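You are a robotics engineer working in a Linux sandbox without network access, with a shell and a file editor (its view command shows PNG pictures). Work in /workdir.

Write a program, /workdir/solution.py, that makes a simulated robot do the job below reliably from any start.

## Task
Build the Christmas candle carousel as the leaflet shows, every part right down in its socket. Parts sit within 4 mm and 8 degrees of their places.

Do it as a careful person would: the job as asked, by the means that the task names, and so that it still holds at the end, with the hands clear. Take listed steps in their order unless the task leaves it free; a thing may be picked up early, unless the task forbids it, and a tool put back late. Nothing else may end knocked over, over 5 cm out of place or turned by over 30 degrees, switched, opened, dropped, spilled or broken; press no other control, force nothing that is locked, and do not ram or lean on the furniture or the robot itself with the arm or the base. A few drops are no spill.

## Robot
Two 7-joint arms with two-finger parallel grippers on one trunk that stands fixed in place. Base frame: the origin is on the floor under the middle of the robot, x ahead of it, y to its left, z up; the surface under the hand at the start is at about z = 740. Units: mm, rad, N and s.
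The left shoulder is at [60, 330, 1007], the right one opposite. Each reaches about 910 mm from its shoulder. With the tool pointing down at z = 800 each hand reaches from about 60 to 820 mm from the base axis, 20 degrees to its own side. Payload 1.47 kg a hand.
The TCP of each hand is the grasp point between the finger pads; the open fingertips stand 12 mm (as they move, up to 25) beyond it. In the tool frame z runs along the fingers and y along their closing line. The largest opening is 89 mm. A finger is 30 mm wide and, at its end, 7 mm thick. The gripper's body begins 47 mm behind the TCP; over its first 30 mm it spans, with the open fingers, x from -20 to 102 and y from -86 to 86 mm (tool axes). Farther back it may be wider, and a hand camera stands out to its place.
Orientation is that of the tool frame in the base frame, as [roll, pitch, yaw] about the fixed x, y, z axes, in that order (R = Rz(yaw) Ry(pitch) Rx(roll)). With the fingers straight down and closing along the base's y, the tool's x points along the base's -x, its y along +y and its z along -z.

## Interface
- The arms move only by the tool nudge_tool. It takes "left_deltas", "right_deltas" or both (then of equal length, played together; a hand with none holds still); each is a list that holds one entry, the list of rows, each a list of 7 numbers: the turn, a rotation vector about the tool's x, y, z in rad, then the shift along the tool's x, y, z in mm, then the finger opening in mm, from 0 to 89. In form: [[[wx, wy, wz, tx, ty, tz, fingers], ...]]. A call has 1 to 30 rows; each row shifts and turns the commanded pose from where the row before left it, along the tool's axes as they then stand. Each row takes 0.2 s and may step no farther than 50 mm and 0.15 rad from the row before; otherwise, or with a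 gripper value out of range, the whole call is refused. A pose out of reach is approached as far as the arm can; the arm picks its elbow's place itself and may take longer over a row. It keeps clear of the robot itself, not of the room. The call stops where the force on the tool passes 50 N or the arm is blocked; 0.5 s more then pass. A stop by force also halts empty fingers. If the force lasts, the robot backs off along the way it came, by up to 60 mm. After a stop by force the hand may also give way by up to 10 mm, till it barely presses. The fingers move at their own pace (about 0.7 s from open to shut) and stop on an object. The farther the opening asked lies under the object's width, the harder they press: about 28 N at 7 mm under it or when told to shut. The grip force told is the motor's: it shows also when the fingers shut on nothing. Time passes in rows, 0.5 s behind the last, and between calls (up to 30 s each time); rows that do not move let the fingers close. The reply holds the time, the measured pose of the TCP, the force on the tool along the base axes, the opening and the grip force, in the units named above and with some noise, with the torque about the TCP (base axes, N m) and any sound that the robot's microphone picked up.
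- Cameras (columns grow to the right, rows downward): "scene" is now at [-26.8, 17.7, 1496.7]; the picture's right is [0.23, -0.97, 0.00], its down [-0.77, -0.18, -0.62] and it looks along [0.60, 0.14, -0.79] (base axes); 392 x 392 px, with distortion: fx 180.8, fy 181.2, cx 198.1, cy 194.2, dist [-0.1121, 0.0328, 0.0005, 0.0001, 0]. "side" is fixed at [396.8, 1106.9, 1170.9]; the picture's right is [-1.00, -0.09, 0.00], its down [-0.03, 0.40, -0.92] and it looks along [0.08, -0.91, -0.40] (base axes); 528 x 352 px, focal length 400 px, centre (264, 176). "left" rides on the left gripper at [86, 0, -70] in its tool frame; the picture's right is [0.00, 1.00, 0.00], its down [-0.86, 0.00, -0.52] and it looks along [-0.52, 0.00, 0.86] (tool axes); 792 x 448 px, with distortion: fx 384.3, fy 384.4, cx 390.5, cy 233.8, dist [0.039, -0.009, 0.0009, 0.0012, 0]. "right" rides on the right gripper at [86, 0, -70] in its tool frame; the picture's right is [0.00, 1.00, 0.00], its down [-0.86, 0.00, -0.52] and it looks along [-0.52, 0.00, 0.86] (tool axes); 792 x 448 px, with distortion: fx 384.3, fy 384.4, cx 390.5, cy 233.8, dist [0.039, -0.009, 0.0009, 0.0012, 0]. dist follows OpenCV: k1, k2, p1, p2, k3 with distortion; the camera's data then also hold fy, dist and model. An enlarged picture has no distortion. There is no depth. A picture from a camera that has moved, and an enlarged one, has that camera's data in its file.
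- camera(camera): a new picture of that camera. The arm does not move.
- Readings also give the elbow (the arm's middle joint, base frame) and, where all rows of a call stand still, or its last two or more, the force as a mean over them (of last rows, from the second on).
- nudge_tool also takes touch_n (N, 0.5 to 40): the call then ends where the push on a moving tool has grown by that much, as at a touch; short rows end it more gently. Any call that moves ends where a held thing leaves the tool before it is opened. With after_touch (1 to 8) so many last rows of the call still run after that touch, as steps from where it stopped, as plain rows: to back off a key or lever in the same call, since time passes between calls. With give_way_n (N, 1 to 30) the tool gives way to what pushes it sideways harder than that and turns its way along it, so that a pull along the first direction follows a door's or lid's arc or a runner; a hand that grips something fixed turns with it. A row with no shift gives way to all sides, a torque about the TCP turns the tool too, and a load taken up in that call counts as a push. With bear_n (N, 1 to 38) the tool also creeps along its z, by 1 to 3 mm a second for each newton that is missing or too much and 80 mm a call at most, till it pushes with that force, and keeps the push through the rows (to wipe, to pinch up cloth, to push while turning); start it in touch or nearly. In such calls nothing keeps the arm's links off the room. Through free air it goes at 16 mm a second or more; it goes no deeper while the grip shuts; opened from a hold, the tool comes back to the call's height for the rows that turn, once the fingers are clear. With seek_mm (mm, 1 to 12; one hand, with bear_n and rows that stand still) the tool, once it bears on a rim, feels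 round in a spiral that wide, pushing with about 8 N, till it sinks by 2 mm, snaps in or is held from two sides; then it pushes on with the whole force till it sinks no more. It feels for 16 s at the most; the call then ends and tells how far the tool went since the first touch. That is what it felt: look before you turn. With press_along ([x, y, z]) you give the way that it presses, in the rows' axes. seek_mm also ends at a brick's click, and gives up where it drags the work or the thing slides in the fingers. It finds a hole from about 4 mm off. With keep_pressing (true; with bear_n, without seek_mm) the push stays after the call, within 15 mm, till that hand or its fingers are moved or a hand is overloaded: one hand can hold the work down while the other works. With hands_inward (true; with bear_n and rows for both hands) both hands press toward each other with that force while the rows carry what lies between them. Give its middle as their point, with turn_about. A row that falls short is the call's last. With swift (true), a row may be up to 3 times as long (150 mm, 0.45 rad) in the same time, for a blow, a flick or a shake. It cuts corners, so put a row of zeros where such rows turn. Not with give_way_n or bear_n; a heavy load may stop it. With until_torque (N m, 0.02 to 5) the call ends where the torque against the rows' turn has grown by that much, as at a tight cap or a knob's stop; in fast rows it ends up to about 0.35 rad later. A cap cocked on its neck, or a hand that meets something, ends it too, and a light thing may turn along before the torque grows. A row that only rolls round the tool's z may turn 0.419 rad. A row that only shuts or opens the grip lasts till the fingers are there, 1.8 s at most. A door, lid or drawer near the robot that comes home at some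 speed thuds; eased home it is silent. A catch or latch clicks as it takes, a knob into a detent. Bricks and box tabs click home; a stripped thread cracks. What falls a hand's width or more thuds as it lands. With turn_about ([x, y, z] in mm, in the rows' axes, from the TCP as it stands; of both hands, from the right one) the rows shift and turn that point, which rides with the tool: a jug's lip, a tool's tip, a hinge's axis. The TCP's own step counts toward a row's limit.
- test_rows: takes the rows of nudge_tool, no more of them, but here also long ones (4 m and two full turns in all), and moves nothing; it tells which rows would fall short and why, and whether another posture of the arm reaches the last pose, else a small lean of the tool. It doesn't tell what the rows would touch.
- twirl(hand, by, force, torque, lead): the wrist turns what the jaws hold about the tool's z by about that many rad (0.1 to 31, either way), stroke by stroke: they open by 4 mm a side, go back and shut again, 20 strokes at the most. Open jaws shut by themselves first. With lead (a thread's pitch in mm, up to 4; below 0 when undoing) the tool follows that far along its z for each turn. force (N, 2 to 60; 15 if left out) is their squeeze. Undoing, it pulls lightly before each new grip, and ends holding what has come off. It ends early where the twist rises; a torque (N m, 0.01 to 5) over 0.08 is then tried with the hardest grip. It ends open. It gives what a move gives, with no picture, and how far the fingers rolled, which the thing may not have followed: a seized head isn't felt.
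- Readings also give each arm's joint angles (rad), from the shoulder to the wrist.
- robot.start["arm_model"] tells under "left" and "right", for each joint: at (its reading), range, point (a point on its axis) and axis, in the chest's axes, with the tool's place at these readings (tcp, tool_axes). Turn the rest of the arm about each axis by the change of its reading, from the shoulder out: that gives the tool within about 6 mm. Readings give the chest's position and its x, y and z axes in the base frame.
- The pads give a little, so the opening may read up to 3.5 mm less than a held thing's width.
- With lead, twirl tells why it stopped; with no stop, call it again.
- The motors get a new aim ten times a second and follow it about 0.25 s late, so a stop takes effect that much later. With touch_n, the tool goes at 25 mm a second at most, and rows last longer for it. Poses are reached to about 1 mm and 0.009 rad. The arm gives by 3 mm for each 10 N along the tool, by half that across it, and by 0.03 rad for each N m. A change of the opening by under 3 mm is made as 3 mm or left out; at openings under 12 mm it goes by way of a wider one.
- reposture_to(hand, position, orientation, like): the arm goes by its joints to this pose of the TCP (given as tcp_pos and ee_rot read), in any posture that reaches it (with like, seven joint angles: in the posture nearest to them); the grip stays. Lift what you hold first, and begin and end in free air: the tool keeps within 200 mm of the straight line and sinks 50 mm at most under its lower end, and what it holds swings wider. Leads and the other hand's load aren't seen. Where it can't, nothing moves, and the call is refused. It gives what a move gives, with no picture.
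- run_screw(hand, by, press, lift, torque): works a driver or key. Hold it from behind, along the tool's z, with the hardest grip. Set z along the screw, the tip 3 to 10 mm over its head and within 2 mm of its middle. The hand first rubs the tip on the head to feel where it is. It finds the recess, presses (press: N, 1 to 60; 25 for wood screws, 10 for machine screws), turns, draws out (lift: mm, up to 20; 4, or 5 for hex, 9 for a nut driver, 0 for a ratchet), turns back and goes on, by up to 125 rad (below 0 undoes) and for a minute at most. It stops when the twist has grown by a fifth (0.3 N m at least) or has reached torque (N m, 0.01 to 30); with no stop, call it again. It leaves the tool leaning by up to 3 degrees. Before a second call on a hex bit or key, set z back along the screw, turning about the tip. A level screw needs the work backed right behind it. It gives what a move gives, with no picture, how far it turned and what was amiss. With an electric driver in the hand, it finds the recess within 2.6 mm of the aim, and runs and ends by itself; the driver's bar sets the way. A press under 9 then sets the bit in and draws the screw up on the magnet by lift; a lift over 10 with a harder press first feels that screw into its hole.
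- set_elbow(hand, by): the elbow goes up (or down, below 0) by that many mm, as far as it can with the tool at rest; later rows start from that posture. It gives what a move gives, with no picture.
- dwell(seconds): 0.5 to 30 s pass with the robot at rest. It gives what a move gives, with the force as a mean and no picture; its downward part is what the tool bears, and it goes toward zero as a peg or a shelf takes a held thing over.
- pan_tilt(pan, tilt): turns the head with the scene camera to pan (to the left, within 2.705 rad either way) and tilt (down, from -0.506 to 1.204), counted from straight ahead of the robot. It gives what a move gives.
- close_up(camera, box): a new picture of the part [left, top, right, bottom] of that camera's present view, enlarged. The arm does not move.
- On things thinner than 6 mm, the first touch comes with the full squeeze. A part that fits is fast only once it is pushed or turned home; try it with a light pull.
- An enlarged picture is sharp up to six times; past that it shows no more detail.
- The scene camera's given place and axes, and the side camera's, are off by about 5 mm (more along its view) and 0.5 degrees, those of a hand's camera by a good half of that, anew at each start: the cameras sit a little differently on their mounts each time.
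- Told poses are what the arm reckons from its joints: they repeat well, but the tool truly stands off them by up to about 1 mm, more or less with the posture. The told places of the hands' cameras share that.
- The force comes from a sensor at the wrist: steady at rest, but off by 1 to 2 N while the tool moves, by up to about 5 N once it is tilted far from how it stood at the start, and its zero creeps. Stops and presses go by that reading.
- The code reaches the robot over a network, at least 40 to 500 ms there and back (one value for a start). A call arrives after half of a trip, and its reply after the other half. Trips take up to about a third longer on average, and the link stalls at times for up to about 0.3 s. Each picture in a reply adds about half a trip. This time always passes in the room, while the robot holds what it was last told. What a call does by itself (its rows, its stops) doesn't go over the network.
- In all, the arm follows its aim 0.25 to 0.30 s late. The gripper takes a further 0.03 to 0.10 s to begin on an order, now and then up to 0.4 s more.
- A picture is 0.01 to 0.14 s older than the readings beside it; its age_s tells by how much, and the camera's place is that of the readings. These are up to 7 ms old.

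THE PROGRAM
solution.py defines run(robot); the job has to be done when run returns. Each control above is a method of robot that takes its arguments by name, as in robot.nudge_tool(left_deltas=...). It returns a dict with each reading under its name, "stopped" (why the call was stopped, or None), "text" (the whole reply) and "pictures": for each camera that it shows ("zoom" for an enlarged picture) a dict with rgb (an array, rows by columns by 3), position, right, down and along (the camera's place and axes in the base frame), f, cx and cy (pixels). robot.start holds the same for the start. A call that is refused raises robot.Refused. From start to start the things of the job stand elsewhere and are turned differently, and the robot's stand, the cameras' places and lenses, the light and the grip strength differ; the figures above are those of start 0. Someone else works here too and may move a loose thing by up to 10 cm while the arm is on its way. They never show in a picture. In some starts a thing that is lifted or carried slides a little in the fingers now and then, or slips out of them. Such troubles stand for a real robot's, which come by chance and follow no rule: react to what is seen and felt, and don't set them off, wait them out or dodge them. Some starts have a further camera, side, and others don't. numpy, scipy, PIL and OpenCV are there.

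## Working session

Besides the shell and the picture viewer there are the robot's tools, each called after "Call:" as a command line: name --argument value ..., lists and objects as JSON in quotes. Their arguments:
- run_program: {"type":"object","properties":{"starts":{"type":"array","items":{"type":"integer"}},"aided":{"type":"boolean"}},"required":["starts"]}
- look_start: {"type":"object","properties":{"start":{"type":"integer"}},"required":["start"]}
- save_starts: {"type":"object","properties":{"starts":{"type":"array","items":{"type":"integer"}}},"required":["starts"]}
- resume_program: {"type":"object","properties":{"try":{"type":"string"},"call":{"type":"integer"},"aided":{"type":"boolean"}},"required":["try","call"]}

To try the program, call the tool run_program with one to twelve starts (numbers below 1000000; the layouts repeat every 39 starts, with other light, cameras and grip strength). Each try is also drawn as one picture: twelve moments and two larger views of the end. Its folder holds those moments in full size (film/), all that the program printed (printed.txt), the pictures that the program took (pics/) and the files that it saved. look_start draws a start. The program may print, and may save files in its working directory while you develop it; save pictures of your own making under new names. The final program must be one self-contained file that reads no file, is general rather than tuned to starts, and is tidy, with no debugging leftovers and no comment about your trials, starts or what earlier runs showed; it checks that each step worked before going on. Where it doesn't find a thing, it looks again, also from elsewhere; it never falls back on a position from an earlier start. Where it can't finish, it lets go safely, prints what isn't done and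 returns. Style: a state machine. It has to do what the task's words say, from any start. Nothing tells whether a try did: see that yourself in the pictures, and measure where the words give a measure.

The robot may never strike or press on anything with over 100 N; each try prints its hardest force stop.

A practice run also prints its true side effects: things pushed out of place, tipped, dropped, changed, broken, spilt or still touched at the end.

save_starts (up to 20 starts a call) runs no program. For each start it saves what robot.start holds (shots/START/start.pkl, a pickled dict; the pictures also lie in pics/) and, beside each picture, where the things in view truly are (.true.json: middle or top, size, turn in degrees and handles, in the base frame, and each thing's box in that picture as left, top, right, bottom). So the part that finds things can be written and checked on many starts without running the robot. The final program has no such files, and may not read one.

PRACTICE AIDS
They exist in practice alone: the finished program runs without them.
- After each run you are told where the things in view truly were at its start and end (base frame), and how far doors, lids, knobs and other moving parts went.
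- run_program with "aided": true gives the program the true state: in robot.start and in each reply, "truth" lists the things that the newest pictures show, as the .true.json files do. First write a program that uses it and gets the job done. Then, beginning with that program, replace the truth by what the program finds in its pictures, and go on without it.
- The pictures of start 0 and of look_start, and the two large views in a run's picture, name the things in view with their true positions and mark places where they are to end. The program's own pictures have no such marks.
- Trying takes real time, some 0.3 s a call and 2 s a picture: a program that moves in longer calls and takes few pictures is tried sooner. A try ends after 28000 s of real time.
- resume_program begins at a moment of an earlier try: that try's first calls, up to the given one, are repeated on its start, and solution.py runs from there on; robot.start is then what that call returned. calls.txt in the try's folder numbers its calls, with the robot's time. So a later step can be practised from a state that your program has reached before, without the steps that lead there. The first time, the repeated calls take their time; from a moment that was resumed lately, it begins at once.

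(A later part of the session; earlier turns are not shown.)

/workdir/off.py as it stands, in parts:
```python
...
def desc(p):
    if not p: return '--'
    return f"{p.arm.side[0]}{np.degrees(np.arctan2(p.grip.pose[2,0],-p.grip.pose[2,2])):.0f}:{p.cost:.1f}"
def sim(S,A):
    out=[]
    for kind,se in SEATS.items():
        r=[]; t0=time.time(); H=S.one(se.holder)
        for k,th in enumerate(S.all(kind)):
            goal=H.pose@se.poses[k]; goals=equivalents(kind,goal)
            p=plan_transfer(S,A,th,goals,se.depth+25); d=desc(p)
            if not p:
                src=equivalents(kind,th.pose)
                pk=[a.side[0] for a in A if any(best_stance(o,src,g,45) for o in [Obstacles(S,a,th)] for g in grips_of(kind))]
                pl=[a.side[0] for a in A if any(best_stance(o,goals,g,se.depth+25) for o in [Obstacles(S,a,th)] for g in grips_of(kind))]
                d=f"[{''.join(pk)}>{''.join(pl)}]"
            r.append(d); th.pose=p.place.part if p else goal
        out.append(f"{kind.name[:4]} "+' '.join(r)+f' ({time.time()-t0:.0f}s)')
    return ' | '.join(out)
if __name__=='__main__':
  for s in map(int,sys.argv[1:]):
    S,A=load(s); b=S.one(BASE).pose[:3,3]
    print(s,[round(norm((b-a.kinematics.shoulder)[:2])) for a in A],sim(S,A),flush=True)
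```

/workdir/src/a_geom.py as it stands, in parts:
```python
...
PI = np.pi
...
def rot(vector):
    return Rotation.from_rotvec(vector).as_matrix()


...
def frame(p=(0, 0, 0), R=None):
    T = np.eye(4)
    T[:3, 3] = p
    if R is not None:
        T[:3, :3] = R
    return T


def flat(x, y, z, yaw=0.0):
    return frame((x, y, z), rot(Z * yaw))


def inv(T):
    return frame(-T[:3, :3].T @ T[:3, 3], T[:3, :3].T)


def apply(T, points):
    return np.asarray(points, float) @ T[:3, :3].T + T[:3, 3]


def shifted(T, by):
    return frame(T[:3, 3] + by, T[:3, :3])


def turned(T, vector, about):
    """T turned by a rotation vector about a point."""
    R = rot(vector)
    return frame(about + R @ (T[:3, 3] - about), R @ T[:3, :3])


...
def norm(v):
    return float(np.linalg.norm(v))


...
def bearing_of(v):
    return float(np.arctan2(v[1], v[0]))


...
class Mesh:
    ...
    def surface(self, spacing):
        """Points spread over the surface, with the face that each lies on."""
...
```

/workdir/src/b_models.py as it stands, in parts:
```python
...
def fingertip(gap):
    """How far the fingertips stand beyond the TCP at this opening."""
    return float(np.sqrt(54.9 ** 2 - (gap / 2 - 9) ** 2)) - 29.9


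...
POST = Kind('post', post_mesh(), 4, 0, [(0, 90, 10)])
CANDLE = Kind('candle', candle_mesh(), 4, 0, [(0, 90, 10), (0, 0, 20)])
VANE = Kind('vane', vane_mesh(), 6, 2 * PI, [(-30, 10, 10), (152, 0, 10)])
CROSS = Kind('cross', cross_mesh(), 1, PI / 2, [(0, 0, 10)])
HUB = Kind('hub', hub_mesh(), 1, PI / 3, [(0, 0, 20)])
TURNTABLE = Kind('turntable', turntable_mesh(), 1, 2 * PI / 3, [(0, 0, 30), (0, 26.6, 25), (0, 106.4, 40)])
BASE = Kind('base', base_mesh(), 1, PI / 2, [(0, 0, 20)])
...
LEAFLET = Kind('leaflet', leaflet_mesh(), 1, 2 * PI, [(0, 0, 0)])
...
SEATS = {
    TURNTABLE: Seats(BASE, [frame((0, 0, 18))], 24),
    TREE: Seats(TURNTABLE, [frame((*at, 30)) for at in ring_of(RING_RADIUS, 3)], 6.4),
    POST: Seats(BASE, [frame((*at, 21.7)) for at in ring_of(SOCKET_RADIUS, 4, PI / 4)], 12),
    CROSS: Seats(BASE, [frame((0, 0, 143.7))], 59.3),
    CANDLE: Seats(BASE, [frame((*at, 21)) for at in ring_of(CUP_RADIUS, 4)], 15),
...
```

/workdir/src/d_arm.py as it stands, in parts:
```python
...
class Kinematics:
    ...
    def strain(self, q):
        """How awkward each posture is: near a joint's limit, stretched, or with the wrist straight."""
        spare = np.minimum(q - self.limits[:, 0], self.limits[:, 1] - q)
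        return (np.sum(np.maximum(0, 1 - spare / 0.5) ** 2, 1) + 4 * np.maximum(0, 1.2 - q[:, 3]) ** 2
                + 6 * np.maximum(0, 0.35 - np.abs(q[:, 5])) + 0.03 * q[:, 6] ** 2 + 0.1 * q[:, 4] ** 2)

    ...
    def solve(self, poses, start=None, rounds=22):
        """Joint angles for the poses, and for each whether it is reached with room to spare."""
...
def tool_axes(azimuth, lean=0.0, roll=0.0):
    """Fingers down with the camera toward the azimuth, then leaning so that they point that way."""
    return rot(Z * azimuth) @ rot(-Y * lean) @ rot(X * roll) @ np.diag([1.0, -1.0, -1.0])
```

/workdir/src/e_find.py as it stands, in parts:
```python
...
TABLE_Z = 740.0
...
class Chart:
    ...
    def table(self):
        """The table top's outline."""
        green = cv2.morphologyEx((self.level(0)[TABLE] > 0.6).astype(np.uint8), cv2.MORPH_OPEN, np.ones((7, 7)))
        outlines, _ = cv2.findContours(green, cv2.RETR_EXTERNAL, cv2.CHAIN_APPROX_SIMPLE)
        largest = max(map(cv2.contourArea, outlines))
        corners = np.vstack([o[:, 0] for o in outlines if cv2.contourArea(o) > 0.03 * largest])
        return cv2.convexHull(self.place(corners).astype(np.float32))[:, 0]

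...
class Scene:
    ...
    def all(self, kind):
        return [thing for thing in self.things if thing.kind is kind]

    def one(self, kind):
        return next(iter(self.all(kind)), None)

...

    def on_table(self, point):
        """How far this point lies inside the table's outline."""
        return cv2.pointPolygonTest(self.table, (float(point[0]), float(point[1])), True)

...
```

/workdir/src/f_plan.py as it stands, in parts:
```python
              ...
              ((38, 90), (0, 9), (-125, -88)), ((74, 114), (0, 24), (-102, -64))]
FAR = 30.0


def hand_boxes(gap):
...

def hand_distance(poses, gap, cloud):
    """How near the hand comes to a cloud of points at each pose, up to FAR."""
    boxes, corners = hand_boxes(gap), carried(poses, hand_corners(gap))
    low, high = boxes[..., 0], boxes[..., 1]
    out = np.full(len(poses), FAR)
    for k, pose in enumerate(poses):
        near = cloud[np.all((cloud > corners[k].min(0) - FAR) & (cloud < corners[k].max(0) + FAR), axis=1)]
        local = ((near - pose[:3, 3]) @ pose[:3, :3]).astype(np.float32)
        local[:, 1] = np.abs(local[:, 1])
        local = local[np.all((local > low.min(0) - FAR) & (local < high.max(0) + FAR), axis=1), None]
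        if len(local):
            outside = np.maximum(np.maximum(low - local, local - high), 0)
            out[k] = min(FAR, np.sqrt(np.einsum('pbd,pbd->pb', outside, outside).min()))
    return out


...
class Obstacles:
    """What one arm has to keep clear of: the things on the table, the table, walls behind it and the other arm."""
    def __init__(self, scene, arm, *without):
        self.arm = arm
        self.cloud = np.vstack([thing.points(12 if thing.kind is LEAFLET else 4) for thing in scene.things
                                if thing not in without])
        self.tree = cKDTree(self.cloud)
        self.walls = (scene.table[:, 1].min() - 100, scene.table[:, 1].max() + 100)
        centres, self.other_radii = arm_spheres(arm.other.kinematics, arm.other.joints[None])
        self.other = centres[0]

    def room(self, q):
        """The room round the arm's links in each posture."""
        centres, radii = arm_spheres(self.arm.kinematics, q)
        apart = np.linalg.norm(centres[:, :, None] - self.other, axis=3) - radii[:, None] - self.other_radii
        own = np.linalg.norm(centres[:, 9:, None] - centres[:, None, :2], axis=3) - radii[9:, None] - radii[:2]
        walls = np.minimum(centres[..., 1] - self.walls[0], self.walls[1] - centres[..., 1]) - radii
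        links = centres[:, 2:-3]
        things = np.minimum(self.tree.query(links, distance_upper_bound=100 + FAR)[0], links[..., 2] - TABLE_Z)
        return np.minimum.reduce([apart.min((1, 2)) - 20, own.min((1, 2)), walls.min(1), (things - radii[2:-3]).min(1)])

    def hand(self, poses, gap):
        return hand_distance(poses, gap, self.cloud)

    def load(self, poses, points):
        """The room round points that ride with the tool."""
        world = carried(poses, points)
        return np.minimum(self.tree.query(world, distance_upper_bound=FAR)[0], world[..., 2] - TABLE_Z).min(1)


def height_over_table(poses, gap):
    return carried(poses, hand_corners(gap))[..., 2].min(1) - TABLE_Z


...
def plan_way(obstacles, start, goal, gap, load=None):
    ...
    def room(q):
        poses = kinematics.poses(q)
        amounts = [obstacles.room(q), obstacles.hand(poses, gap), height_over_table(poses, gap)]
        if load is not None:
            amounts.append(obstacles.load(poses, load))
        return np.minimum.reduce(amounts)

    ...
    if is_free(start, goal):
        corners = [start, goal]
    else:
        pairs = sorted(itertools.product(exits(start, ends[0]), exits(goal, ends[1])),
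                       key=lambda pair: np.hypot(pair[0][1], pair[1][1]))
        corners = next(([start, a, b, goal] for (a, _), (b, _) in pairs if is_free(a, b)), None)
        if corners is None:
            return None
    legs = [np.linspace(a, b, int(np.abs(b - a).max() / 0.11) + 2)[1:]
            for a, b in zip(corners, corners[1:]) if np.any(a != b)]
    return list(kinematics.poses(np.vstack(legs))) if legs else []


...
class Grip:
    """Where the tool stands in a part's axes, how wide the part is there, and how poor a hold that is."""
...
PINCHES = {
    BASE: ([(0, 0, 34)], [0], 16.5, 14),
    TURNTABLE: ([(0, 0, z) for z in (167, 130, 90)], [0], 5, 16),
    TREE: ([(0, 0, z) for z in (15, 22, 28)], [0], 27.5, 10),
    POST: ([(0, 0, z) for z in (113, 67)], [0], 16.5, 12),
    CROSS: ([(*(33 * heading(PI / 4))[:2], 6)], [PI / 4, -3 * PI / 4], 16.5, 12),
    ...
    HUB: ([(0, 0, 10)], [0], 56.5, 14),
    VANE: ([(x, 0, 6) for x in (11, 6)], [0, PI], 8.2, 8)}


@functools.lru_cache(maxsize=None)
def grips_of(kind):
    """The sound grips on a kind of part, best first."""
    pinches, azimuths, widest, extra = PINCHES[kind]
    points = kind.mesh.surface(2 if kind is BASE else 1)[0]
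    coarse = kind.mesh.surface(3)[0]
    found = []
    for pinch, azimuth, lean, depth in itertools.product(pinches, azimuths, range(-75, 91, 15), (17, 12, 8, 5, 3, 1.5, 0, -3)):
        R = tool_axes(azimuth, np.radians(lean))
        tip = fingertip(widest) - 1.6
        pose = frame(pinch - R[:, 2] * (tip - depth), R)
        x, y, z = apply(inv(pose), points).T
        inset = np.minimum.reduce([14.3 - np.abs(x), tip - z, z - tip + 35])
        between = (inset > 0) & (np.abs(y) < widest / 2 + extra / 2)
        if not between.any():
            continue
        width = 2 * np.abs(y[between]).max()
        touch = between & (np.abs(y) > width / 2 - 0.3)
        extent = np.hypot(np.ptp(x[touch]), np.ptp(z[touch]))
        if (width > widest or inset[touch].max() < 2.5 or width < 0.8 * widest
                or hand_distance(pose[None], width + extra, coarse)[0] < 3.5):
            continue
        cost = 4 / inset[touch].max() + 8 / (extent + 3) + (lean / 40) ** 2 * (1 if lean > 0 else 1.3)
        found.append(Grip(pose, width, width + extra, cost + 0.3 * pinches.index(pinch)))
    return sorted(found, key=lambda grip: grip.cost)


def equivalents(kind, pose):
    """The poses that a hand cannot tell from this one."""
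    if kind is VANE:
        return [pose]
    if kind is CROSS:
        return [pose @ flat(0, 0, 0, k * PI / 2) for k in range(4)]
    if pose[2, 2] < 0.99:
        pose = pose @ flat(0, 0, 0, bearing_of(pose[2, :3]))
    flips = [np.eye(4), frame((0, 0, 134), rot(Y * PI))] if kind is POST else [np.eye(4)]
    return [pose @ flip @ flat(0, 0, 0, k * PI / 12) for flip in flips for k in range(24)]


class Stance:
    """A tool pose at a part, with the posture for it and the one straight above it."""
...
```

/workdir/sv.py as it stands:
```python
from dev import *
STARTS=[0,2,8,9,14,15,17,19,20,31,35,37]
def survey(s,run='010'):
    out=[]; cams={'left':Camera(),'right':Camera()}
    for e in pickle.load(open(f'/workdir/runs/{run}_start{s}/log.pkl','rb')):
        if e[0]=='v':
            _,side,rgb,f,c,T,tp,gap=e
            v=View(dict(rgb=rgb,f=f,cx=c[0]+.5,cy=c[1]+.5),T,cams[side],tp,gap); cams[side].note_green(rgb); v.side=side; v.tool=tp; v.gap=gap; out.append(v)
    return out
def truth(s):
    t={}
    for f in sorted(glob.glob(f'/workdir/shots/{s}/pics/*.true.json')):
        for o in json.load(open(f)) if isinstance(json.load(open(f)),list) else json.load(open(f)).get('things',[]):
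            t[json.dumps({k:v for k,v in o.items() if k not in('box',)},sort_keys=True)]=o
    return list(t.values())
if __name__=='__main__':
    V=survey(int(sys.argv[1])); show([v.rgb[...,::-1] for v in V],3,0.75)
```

```bash
cd /workdir && python - <<'E'
s=open('src/f_plan.py').read()
s=s.replace('''    out = np.full(len(poses), FAR)
    for k, pose in enumerate(poses):
        near = cloud[np.all((cloud > corners[k].min(0) - FAR) & (cloud < corners[k].max(0) + FAR), axis=1)]
        local = ((near - pose[:3, 3]) @ pose[:3, :3]).astype(np.float32)
        local[:, 1] = np.abs(local[:, 1])
        local = local[np.all((local > low.min(0) - FAR) & (local < high.max(0) + FAR), axis=1), None]
        if len(local):
            outside = np.maximum(np.maximum(low - local, local - high), 0)
            out[k] = min(FAR, np.sqrt(np.einsum('pbd,pbd->pb', outside, outside).min()))
    return out
''','''    cloud = cloud[within(cloud, corners.min((0, 1)) - FAR, corners.max((0, 1)) + FAR)]
    out = np.full(len(poses), FAR)
    for k, pose in enumerate(poses):
        local = ((cloud - pose[:3, 3]) @ pose[:3, :3]).astype(np.float32)
        local[:, 1] = np.abs(local[:, 1])
        local = local[within(local, low.min(0) - FAR, high.max(0) + FAR)]
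        if len(local):
            squares = sum(np.maximum(np.maximum(low[:, d, None] - local[:, d], local[:, d] - high[:, d, None]), 0) ** 2
                          for d in range(3))
            out[k] = min(FAR, np.sqrt(squares.min()))
    return out
''')
s=s.replace('''def hand_distance(''','''def within(points, low, high):
    return np.logical_and.reduce([(points[:, d] > low[d]) & (points[:, d] < high[d]) for d in range(3)])


def hand_distance(''')
s=s.replace('''        self.cloud = np.vstack([thing.points(12 if thing.kind is LEAFLET else 4) for thing in scene.things
                                if thing not in without])
''','''        self.cloud = scene.cloud(*without)
        self.level = TABLE_Z if scene.things else TABLE_Z + TALLEST
''')
s=s.replace("links[..., 2] - TABLE_Z)","links[..., 2] - self.level)")
s=s.replace("height_over_table(poses, gap)]","height_over_table(poses, gap) + TABLE_Z - obstacles.level]")
s=s.replace("FAR = 30.0\n","FAR = 30.0\nTALLEST = 260.0\n")
s=s.replace('''    legs = [np.linspace(a, b, int(np.abs(b - a).max() / 0.11) + 2)[1:]
            for a, b in zip(corners, corners[1:]) if np.any(a != b)]
    return list(kinematics.poses(np.vstack(legs))) if legs else []
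''','''    legs = [np.linspace(a, b, int(np.abs(b - a).max() / 0.11) + 2)
            for a, b in zip(corners, corners[1:]) if np.any(a != b)]
    return list(kinematics.poses(np.vstack(legs or [goal]))[1:])
''')
s=s[:s.index('@functools.lru_cache')]
s+='''@functools.lru_cache(maxsize=None)
def grips_of(kind):
    """The sound grips on a kind of part, best first."""
    pinches, azimuths, widest, extra = PINCHES[kind]
    points = kind.mesh.surface(2 if kind is BASE else 1)[0]
    coarse = kind.mesh.surface(3)[0]
    found = []
    for pinch, azimuth, lean, depth in itertools.product(pinches, azimuths, LEANS, (17, 12, 8, 5, 3, 1.5, 0, -3)):
        R = tool_axes(azimuth, np.radians(lean))
        tip = fingertip(widest) - 1.6
        pose = frame(pinch - R[:, 2] * (tip - depth), R)
        x, y, z = apply(inv(pose), points).T
        inset = np.minimum.reduce([14.3 - np.abs(x), tip - z, z - tip + 35])
        between = (inset > 0) & (np.abs(y) < widest / 2 + extra / 2)
        width = 2 * np.abs(y[between]).max(initial=0)
        touch = between & (np.abs(y) > width / 2 - 0.3)
        if (0.8 * widest < width < widest and inset[touch].max() > 2.5
                and hand_distance(pose[None], width + extra, coarse)[0] > 3.4):
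            cost = 4 / inset[touch].max() + 8 / (np.hypot(np.ptp(x[touch]), np.ptp(z[touch])) + 3)
            cost += (lean / 40) ** 2 + 0.3 * pinches.index(pinch) + (kind is VANE) * 1.5 * azimuths.index(azimuth)
            found.append(Grip(pose, width, width + extra, cost))
    kept = []
    for grip in sorted(found, key=lambda grip: grip.cost):
        if all(np.abs((grip.pose - other.pose) * [20, 20, 20, 1]).max() > 1.4 for other in kept):
            kept.append(grip)
    return kept


def makeshift_grips(kind):
    """Grips that do for a short carry: a vane's neck may also be pinched by its edges."""
    grips = list(grips_of(kind))
    for grip, roll in itertools.product(grips_of(kind), np.radians([-15, 15, 30, 45]) if kind is VANE else ()):
        width = 7.9 * np.cos(roll) + 11.65 * abs(np.sin(roll))
        grips.append(Grip(turned(grip.pose, X * roll, 6 * Z), width, width + 8, grip.cost + 1 + 2 * abs(roll)))
    return sorted(grips, key=lambda grip: grip.cost)


def equivalents(kind, pose):
    """The poses that a hand cannot tell from this one."""
    if kind is VANE:
        return [pose]
    if kind is CROSS:
        return [pose @ flat(0, 0, 0, k * PI / 2) for k in range(4)]
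    if pose[2, 2] < 0.99:
        pose = pose @ flat(0, 0, 0, bearing_of(pose[2, :3]))
    flips = [np.eye(4), frame((0, 0, 134), rot(Y * PI))] if kind is POST and abs(pose[2, 2]) < 0.9 else [np.eye(4)]
    return [pose @ flip @ flat(0, 0, 0, k * PI / 12) for flip in flips for k in range(24)]


class Stance:
    """A tool pose at a part, and the posture rise mm above it; index tells which of the part's poses it is for."""

    def __init__(self, index, part, tool, above, rise, cost):
        self.index, self.part, self.tool, self.above, self.rise, self.cost = index, part, tool, above, rise, cost


def stances(obstacles, parts, grip, rise, penalties=0.0, best_only=True):
    """The ways to have this grip on a part in these poses, coming from rise mm above, best first."""
    kinematics = obstacles.arm.kinematics
    tools = np.array(parts) @ grip.pose
    low = height_over_table(tools, grip.width)
    wrist = np.linalg.norm(tools[:, :3, 3] - 247 * tools[:, :3, 2] - kinematics.shoulder, axis=1)
    k = np.nonzero((low > 1.2) & (wrist < 735) & (tools[:, 2, 2] < -0.15))[0]
    if len(k):
        k = k[obstacles.hand(tools[k], grip.opening) > 2.5]
    if len(k) == 0:
        return []
    raised = tools[k] + frame(rise * Z) - np.eye(4)
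    q, reached = kinematics.solve(tools[k])
    above, reached_above = kinematics.solve(raised, q, rounds=10)
    cost = np.maximum(kinematics.strain(q), kinematics.strain(above)) + (1.5 / np.maximum(low, 1) + penalties)[k]
    found = []
    for j in sorted(np.nonzero(reached & reached_above)[0], key=lambda j: cost[j]):
        if best_only and found and cost[j] + 0.2 > found[0].cost:
            break
        line = np.linspace(tools[k[j]], raised[j], int(rise / 12) + 2)
        room = min(obstacles.hand(line, grip.opening).min(), obstacles.room(np.array([q[j], above[j]])).min())
        if room > 2.5:
            found.append(Stance(k[j], parts[k[j]], tools[k[j]], above[j], rise, cost[j] + 8 / room - 8 / FAR))
            found.sort(key=lambda stance: stance.cost)
    return found


class Transfer:
    def __init__(self, thing, arm, grip, pick, place):
        self.thing, self.arm, self.grip, self.pick, self.place = thing, arm, grip, pick, place
        self.cost = grip.cost + pick.cost + place.cost


def plan_transfer(scene, arms, thing, grips, goals, rise, penalties=0.0):
    """The best way for one hand to take a thing and put it in one of the goal poses, or None."""
    best = None
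    sources = equivalents(thing.kind, thing.pose)
    obstacles = {arm: Obstacles(scene, arm, thing) for arm in arms}
    for grip, arm in itertools.product(grips, arms):
        if best and best.cost < 1.5 * grip.cost + 0.5 * (best.cost - best.grip.cost) - 0.5 * best.grip.cost:
            break
        for pick in stances(obstacles[arm], sources, grip, 45)[:1]:
            for place in stances(obstacles[arm], goals, grip, rise, penalties)[:1]:
                best = min(filter(None, [best, Transfer(thing, arm, grip, pick, place)]), key=lambda t: t.cost)
    return best


def free_spots(scene, thing, radius):
    """A grid of places on the table, and the room round a circle of this radius at each."""
    low, high = scene.table.min(0), scene.table.max(0)
    grid = np.array(list(itertools.product(np.arange(low[0], high[0], 12), np.arange(low[1], high[1], 12))))
    room = cKDTree(scene.cloud(thing)[:, :2]).query(grid)[0]
    return grid, np.minimum(room, [scene.on_table(spot) + 15 for spot in grid]) - radius


def distances(arms, spots):
    return [np.linalg.norm(spots - arm.kinematics.shoulder[:2], axis=1) for arm in arms]


def plan_relay(scene, arms, thing, goals, rise, penalties=0.0):
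    """Free poses on the table from which a hand could go on to the goals, and the cost of going on."""
    kind = thing.kind
    rest = kind.rests[0][0]
    middle = apply(rest, kind.mesh.middle) * [1, 1, 0]
    grid, room = free_spots(scene, thing, np.linalg.norm((apply(rest, kind.mesh.V) - middle)[:, :2], axis=1).max())
    far = distances(arms, grid)
    merit = np.minimum(room, 45) - 0.25 * sum(np.maximum(0, d - 560) + np.maximum(0, 420 - d) for d in far)
    merit[room < 8] = -np.inf
    spots = []
    while len(spots) < 6 and merit.max() > -np.inf:
        spots.append(grid[merit.argmax()])
        merit[np.linalg.norm(grid - spots[-1], axis=1) < 90] = -np.inf
    poses = [flat(*spot, TABLE_Z, k * PI / 6) @ frame(-middle) @ rest for spot in spots for k in range(12)]
    costs = np.full(len(poses), np.inf)
    for arm in arms if poses else ():
        obstacles, useful = Obstacles(scene, arm, thing), 0
        for grip in grips_of(kind):
            for place in stances(obstacles, goals, grip, rise, penalties)[:1]:
                picks = stances(obstacles, poses, grip, 45, best_only=False)
                useful += bool(picks)
                for pick in picks:
                    costs[pick.index] = min(costs[pick.index], grip.cost + pick.cost + place.cost)
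            if useful == 3:
                break
    if kind.period == 0 and rest[2, 2] > 0.999 or kind in (HUB, TURNTABLE):
        costs = np.repeat(costs.reshape(-1, 12).min(1), 12)
    return [pose for pose, cost in zip(poses, costs) if cost < np.inf], costs[costs < np.inf]


def better_base_poses(scene, arms):
    """Poses of the base that both hands would reach clearly better than where it stands, or none."""
    base = scene.one(BASE)
    grid, room = free_spots(scene, base, 100)
    spots = np.vstack([base.pose[:2, 3], grid[room > 12]])
    left, right = distances(arms, spots)
    cost = np.maximum(0, np.minimum(left, right) - 550) / 20 + np.maximum(0, left - 570) / 25
    cost += np.clip((right - 600) / 30, 0, 2.5) + np.maximum(0, 450 - np.minimum(left, right)) / 20
    cost[1:] += 2 + 25 / room[room > 12] + np.linalg.norm(spots[1:] - spots[0], axis=1) / 150
    best = cost.argmin()
    if best == 0:
        return []
    nearer = arms[int(right[best] < left[best])].kinematics.shoulder
    return [flat(*spots[best], TABLE_Z, bearing_of(spots[best] - nearer[:2]) + PI / 4 + k * PI / 2) for k in range(4)]


def plan_looks(obstacles, point, distance, gap):
    """Free tool poses from which the camera looks at a point, each with its posture and a cost."""
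    arm = obstacles.arm
    tools = []
    for azimuth, lean in itertools.product(np.arange(0, 2 * PI, PI / 8), np.radians([-15, 0, 15, 30, 50])):
        R = tool_axes(azimuth, lean)
        tools.append(frame(point - R @ apply(arm.mount, (0, -0.15 * distance, distance)), R))
    tools = np.array(tools)
    q, reached = arm.kinematics.solve(tools)
    room = np.minimum.reduce([obstacles.room(q), obstacles.hand(tools, gap), height_over_table(tools, gap)])
    cost = arm.kinematics.strain(q) + 0.2 * np.abs(q - arm.joints).max(1)
    return [(tools[k], q[k], cost[k]) for k in np.nonzero(reached & (room > 20))[0]]
'''
s=s.replace('''    VANE: ([(x, 0, 6) for x in (11, 6)], [0, PI], 8.2, 8)}
''','''    VANE: ([(x, 0, 6) for x in (11, 6)], [PI, 0], 8.2, 8)}
LEANS = (-75, -60, -45, -30, -20, -10, 0, 10, 20, 30, 45, 60, 75, 90)
''')
open('src/f_plan.py','w').write(s)

s=open('src/e_find.py').read()
s=s.replace('''    def on_table(self''','''    def cloud(self, *without):
        return np.vstack([np.zeros((1, 3))] + [thing.points(12 if thing.kind is LEAFLET else 4)
                                               for thing in self.things if thing not in without])

    def on_table(self''')
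open('src/e_find.py','w').write(s)
s=open('src/b_models.py').read()
s=s.replace("[(0, 90, 10), (0, 0, 20)])","[(0, 0, 20), (0, 90, 10)])")
open('src/b_models.py','w').write(s)
s=open('off.py').read()
a=s.index('def sim'); s=s[:a]+'''def sim(S,A):
    out=[]; B=S.one(BASE); g=better_base_poses(S,A)
    if g:
        p=plan_transfer(S,A,B,grips_of(BASE),[e for T in g[:1] for e in equivalents(BASE,T)],45); out.append(f"base {desc(p)} by {norm(g[0][:3,3]-B.pose[:3,3]):.0f} -> {[round(d[0]) for d in distances(A,g[0][None,:2,3])]}"); B.pose=g[0]
    for kind,se in SEATS.items():
        r=[]; t0=time.time(); H=S.one(se.holder); left=S.all(kind); free=list(range(len(se.poses))); n=0
        while left and n<14:
            n+=1
            ks=free if kind is VANE else [max(free,key=lambda k:norm((H.pose@se.poses[k])[:3,3]-A[0].kinematics.shoulder))]
            G=[(k,e) for k in ks for e in equivalents(kind,H.pose@se.poses[k])]; goals=[e for _,e in G]
            p=next(filter(None,(plan_transfer(S,A,th,grips_of(kind),goals,se.depth+25) for th in left)),None)
            if p: r.append(desc(p)); p.thing.pose=p.place.part; left.remove(p.thing); free.remove(G[p.place.index][0]); continue
            for th in left:
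                P,c=plan_relay(S,A,th,goals,se.depth+25)
                p=P and plan_transfer(S,A,th,makeshift_grips(kind),[shifted(T,2*Z) for T in P],30,c)
                if p: break
            if not p: r.append(f'FAIL{len(left)}:{[th.pose[:2,3].round().tolist() for th in left]}'); break
            r.append('R'+desc(p)+(f'/{np.degrees(np.arcsin(p.grip.pose[2,1])):.0f}' if kind is VANE else '')); th.pose=shifted(p.place.part,-2*Z)
        out.append(f"{kind.name[:4]} "+' '.join(r)+f' ({time.time()-t0:.0f}s)')
    return ' | '.join(out)
if __name__=='__main__':
  for s in map(int,sys.argv[1:]):
    S,A=load(s); b=S.one(BASE).pose[:3,3]
    print(s,[round(norm((b-a.kinematics.shoulder)[:2])) for a in A],sim(S,A),flush=True)
'''
open('off.py','w').write(s)
E
export OMP_NUM_THREADS=1 OPENBLAS_NUM_THREADS=1; (timeout 550 python off.py 0 2 8 9 14 15 > tmp/a.txt &  timeout 550 python off.py 17 19 20 31 35 37 > tmp/b.txt; wait); cat tmp/a.txt tmp/b.txt
```

```text
0 [530, 700] turn l0:0.5 (1s) | tree l-20:2.2 l-20:2.2 l-20:2.3 (4s) | post l-10:0.9 l0:0.8 l-10:1.0 l10:0.8 (1s) | cros l0:1.5 (1s) | cand l-10:1.2 l-10:1.2 l-10:1.3 l-10:1.2 (5s) | hub l10:1.3 (1s) | vane r10:3.0 l0:3.5 r30:4.4 l0:4.6 l30:4.5 Rr0:8.0/30 l0:4.8 (17s)
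2 [548, 567] turn l10:0.6 (0s) | tree l-20:2.2 r-20:2.3 l-20:2.2 (5s) | post l0:0.9 l-10:1.0 l-10:1.0 l10:0.8 (2s) | cros l0:1.4 (0s) | cand l-10:1.2 l-10:1.2 l-10:1.1 l-10:1.1 (5s) | hub r0:1.1 (1s) | vane r10:3.2 r-10:4.1 r20:3.0 r0:3.4 r0:3.4 FAIL1:[[468.0, -269.0]] (5s)
8 [691, 754] base l0:0.9 by 82 -> [613, 691] | turn l0:0.5 (0s) | tree r45:5.3 l-20:2.5 r-20:2.5 (4s) | post l10:1.8 l10:1.2 l10:0.8 l10:0.8 (2s) | cros l0:1.6 (0s) | cand l-10:2.7 l-10:2.7 l-20:1.3 l-10:1.2 (10s) | hub r10:1.3 (0s) | vane r10:3.2 r10:7.1 r30:4.8 r30:5.0 Rr-30:8.4/45 l0:3.4 Rr0:7.7/0 l0:5.5 (13s)
9 [440, 673] turn l10:0.7 (0s) | tree l-20:2.2 l-20:2.2 l-20:2.5 (3s) | post l-10:0.9 l-10:1.0 l0:0.9 l10:0.8 (1s) | cros l0:1.5 (0s) | cand l-10:1.2 l-10:1.2 l-10:1.1 l-10:1.2 (4s) | hub l0:1.2 (1s) | vane l10:3.1 l20:2.9 r0:4.5 r10:4.7 l30:4.9 Rr-10:6.2/0 l0:4.8 (18s)
14 [460, 533] turn l0:0.5 (0s) | tree r-20:2.2 l-20:2.3 r-20:2.2 (5s) | post l-10:0.9 l-10:1.0 l0:1.0 l10:0.8 (2s) | cros l0:1.5 (0s) | cand l-20:1.2 l-20:1.2 l-10:1.1 l-10:1.1 (6s) | hub l0:1.0 (1s) | vane l10:3.2 r10:3.3 r-20:6.3 r30:4.2 r0:3.5 r0:3.6 (5s)
15 [647, 736] base l0:0.8 by 89 -> [582, 651] | turn l0:0.5 (0s) | tree r-20:2.5 l-20:2.9 l-20:2.3 (6s) | post l10:1.4 l10:1.1 l10:1.1 l10:0.8 (1s) | cros l0:1.5 (0s) | cand l-10:1.2 l-10:1.3 l-10:1.3 l-10:1.2 (5s) | hub r0:1.3 (0s) | vane r10:3.3 r-10:4.0 r-10:4.9 r30:6.4 Rr30:7.6/30 r0:3.5 Rr-30:7.0/0 l0:3.5 (10s)
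17 [643, 743] base l0:0.8 by 67 -> [582, 734] | turn l0:0.5 (1s) | tree r45:5.6 l-20:2.3 l-20:2.5 (5s) | post l10:1.3 l-10:1.0 l0:0.9 l10:0.8 (2s) | cros l0:1.3 (1s) | cand l-10:1.3 l-10:1.3 l-10:1.3 l-10:1.2 (6s) | hub l10:1.3 (1s) | vane r20:3.4 r20:8.6 r30:6.0 r30:4.6 l0:3.3 Rr0:7.5/0 l0:4.8 (13s)
19 [658, 698] base l0:0.8 by 97 -> [599, 732] | turn l10:0.6 (0s) | tree l10:3.7 l-20:2.4 l-20:2.4 (6s) | post l10:1.2 l20:1.5 l20:1.4 l10:0.8 (2s) | cros l0:1.5 (0s) | cand l-10:1.7 l-10:1.7 l-10:1.3 l-10:1.2 (7s) | hub r20:1.8 (1s) | vane r20:3.4 l0:3.4 r30:4.3 Rr10:8.1/45 l0:3.3 Rr-10:6.9/30 l0:3.5 Rr-45:8.4/0 l0:5.0 (23s)
20 [686, 852] base l0:0.9 by 113 -> [576, 802] | turn l0:0.5 (0s) | tree l-20:2.8 l-20:2.5 l-20:2.7 (5s) | post l10:1.3 l10:1.2 l10:0.8 l10:0.8 (1s) | cros l0:1.5 (0s) | cand l-10:1.3 l-10:1.2 l-10:1.3 l-10:1.2 (5s) | hub l20:2.0 (1s) | vane l-10:3.1 l30:4.5 l-10:5.3 Rr-10:4.6/0 l0:3.4 Rr-10:4.7/0 l0:3.5 Rr-10:9.3/-15 l0:4.9 (23s)
31 [555, 496] turn r0:0.5 (0s) | tree r-20:2.2 r-20:2.1 r-20:2.3 (3s) | post l0:0.9 l-10:1.0 l0:0.8 l10:0.8 (2s) | cros l0:1.8 (1s) | cand l-10:1.2 l-10:1.0 r-20:1.3 l-10:1.2 (9s) | hub r0:1.2 (0s) | vane r10:3.2 r10:3.2 r10:3.3 r0:4.7 r30:4.7 r0:4.9 (6s)
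35 [623, 737] base l0:0.8 by 80 -> [546, 680] | turn l20:0.8 (0s) | tree l-20:2.2 l-20:2.5 r-20:2.4 (4s) | post l10:1.3 l10:1.1 l10:1.1 l10:0.8 (2s) | cros l0:1.6 (0s) | cand l-10:1.2 l-10:1.1 l-20:1.2 l-10:1.2 (5s) | hub r10:1.2 (1s) | vane r-20:4.9 r10:2.6 r-20:5.6 r0:5.9 Rr0:8.8/45 l0:3.3 Rr-10:8.5/30 l0:3.5 (17s)
37 [578, 646] turn l0:0.5 (0s) | tree r-20:2.5 l-20:2.2 r-20:2.8 (4s) | post l0:1.0 l-10:1.0 l10:1.0 l10:0.8 (1s) | cros l0:1.6 (0s) | cand l-10:2.1 l-10:1.2 l-10:1.1 l-10:1.3 (6s) | hub r0:1.2 (1s) | vane l10:3.1 r10:3.3 r0:5.0 r0:4.6 r0:5.3 Rr0:5.3/0 l0:3.5 (7s)
```

```bash
cd /workdir; ls; wc -l src/*.py; cat build.py; cat src/a_geom.py
```

```text
build.py
dev.py
explib.py
lv.py
mont.py
off.py
pics
pm.py
rot.py
runs
shots
solution.py
src
start0
sv.py
t1.py
t10.py
t11.py
t12.py
t13.py
t14.py
t15.py
t16.py
t2.py
t3.py
t4.py
t5.py
t6.py
t7.py
t8.py
t9.py
tmp
topmap.py
x1.py
x2.py
  167 src/a_geom.py
  156 src/b_models.py
  246 src/c_fit.py
  180 src/d_arm.py
  307 src/e_find.py
  338 src/f_plan.py
 1394 total
import glob,sys,os
letters=sys.argv[1]; extra=sys.argv[2:]
s=''.join(open(f).read() for f in sorted(glob.glob('src/*.py')) if letters=='all' or os.path.basename(f)[0] in letters)
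for e in extra: s+='\n\n'+open(e).read()
open('solution.py','w').write(s); compile(s,'solution.py','exec'); print(len(s.splitlines()),'lines')
import copy
import functools
import itertools

import cv2
import numpy as np
from scipy import ndimage, optimize
from scipy.spatial import cKDTree
from scipy.spatial.transform import Rotation

PI = np.pi
X, Y, Z = np.eye(3)


# ---------------------------------------------------------------- rigid motions

def rot(vector):
    return Rotation.from_rotvec(vector).as_matrix()


def rotvec(R):
    return Rotation.from_matrix(R).as_rotvec()


def frame(p=(0, 0, 0), R=None):
    T = np.eye(4)
    T[:3, 3] = p
    if R is not None:
        T[:3, :3] = R
    return T


def flat(x, y, z, yaw=0.0):
    return frame((x, y, z), rot(Z * yaw))


def inv(T):
    return frame(-T[:3, :3].T @ T[:3, 3], T[:3, :3].T)


def apply(T, points):
    return np.asarray(points, float) @ T[:3, :3].T + T[:3, 3]


def shifted(T, by):
    return frame(T[:3, 3] + by, T[:3, :3])


def turned(T, vector, about):
    """T turned by a rotation vector about a point."""
    R = rot(vector)
    return frame(about + R @ (T[:3, 3] - about), R @ T[:3, :3])


def unit(v):
    return v / np.maximum(np.linalg.norm(v, axis=-1, keepdims=True), 1e-12)


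def norm(v):
    return float(np.linalg.norm(v))


def heading(angle):
    return np.array([np.cos(angle), np.sin(angle), 0.0])


def bearing_of(v):
    return float(np.arctan2(v[1], v[0]))


def wrap(angle, period=2 * PI):
    return (angle + period / 2) % period - period / 2


def angle_between(a, b):
    return float(np.arctan2(norm(np.cross(a, b)), np.dot(a, b)))


def swing(a, b):
    """The shortest rotation vector that takes direction a to b."""
    return unit(np.cross(a, b)) * angle_between(a, b)


# ---------------------------------------------------------------- meshes

class Mesh:
    """Triangles with a material each, and the edges that can show in a picture."""

    def __init__(self, *pieces):
        starts = np.cumsum([0] + [len(p[0]) for p in pieces])
        self.V = np.vstack([p[0] for p in pieces])
        self.pieces = [p[0] for p in pieces]
        self.F = np.vstack([p[1] + s for p, s in zip(pieces, starts)])
        self.material = np.concatenate([np.full(len(p[1]), p[2]) for p in pieces])
        a, b, c = (self.V[self.F[:, k]] for k in range(3))
        across = np.cross(b - a, c - a)
        self.area = np.linalg.norm(across, axis=1) / 2
        self.normal = unit(across)
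        faces = {}
        for k, (i, j, m) in enumerate(self.F):
            if self.area[k] > 1e-6:
                for edge in ((i, j), (j, m), (m, i)):
                    faces.setdefault((min(edge), max(edge)), []).append(k)
        self.E = np.array(list(faces))
        self.sides = np.array([(f[0], f[-1]) for f in faces.values()])
        bend = np.sum(self.normal[self.sides[:, 0]] * self.normal[self.sides[:, 1]], 1)
        self.crease = (bend < 0.8) | (self.sides[:, 0] == self.sides[:, 1])
        self.middle = (self.V.min(0) + self.V.max(0)) / 2
        self.radius = np.linalg.norm(self.V - self.middle, axis=1).max()
        self.samples = {}

    def surface(self, spacing):
        """Points spread over the surface, with the face that each lies on."""
        if spacing not in self.samples:
            random = np.random.default_rng(0)
            count = int(12 * self.area.sum() / spacing ** 2) + 1
            face = random.choice(len(self.F), count, p=self.area / self.area.sum())
            points = np.einsum('nk,nkd->nd', random.dirichlet([1, 1, 1], count), self.V[self.F[face]])
            _, keep = np.unique(np.round(points / spacing), axis=0, return_index=True)
            self.samples[spacing] = points[keep], face[keep]
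        return self.samples[spacing]


def lathe(profile, material, at=(0, 0), n=32):
    """A solid of revolution; the profile (radius, z) runs outward along the bottom and then up."""
    a = np.arange(n) * 2 * PI / n
    grow = 2 / (1 + np.cos(PI / n))
    V = np.vstack([np.c_[at[0] + grow * r * np.cos(a), at[1] + grow * r * np.sin(a), np.full(n, z)]
                   for r, z in profile])
    i, j = np.arange(n), (np.arange(n) + 1) % n
    F = []
    for k in range(len(profile) - 1):
        low, high = k * n, k * n + n
        if profile[k][0] == 0:
            F.append(np.c_[np.full(n, low), high + j, high + i])
        elif profile[k + 1][0] == 0:
            F.append(np.c_[low + i, low + j, np.full(n, high)])
        else:
            F += [np.c_[low + i, low + j, high + j], np.c_[low + i, high + j, high + i]]
    return V, np.vstack(F), material


def prism(outline, low, high, material, T=np.eye(4)):
    """An upright prism on a counter-clockwise outline that can be seen whole from its middle."""
    outline = np.asarray(outline, float)
    n = len(outline)
    ring = np.vstack([outline, outline.mean(0)])
    V = np.vstack([np.c_[ring, np.full(n + 1, low)], np.c_[ring, np.full(n + 1, high)]])
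    i, j, m = np.arange(n), (np.arange(n) + 1) % n, np.full(n, n)
    up = n + 1
    F = np.vstack([np.c_[m, j, i], np.c_[i, j, j + up], np.c_[i, j + up, i + up], np.c_[m, i, j] + up])
    return apply(T, V), F, material


def block(xs, ys, zs, material, T=np.eye(4)):
    return prism([(xs[0], ys[0]), (xs[1], ys[0]), (xs[1], ys[1]), (xs[0], ys[1])], *zs, material, T)


def patch(outline, z, material, T=np.eye(4)):
    """A mark on a face that looks up, such as a stripe or the mouth of a hole."""
    n = len(outline)
    V = np.c_[np.asarray(outline, float), np.full(n, z)]
    return apply(T, V), np.c_[np.zeros(n - 2, int), np.arange(1, n - 1), np.arange(2, n)], material


def ring_of(radius, count, phase=0.0):
    return [radius * heading(phase + 2 * PI * k / count)[:2] for k in range(count)]
```

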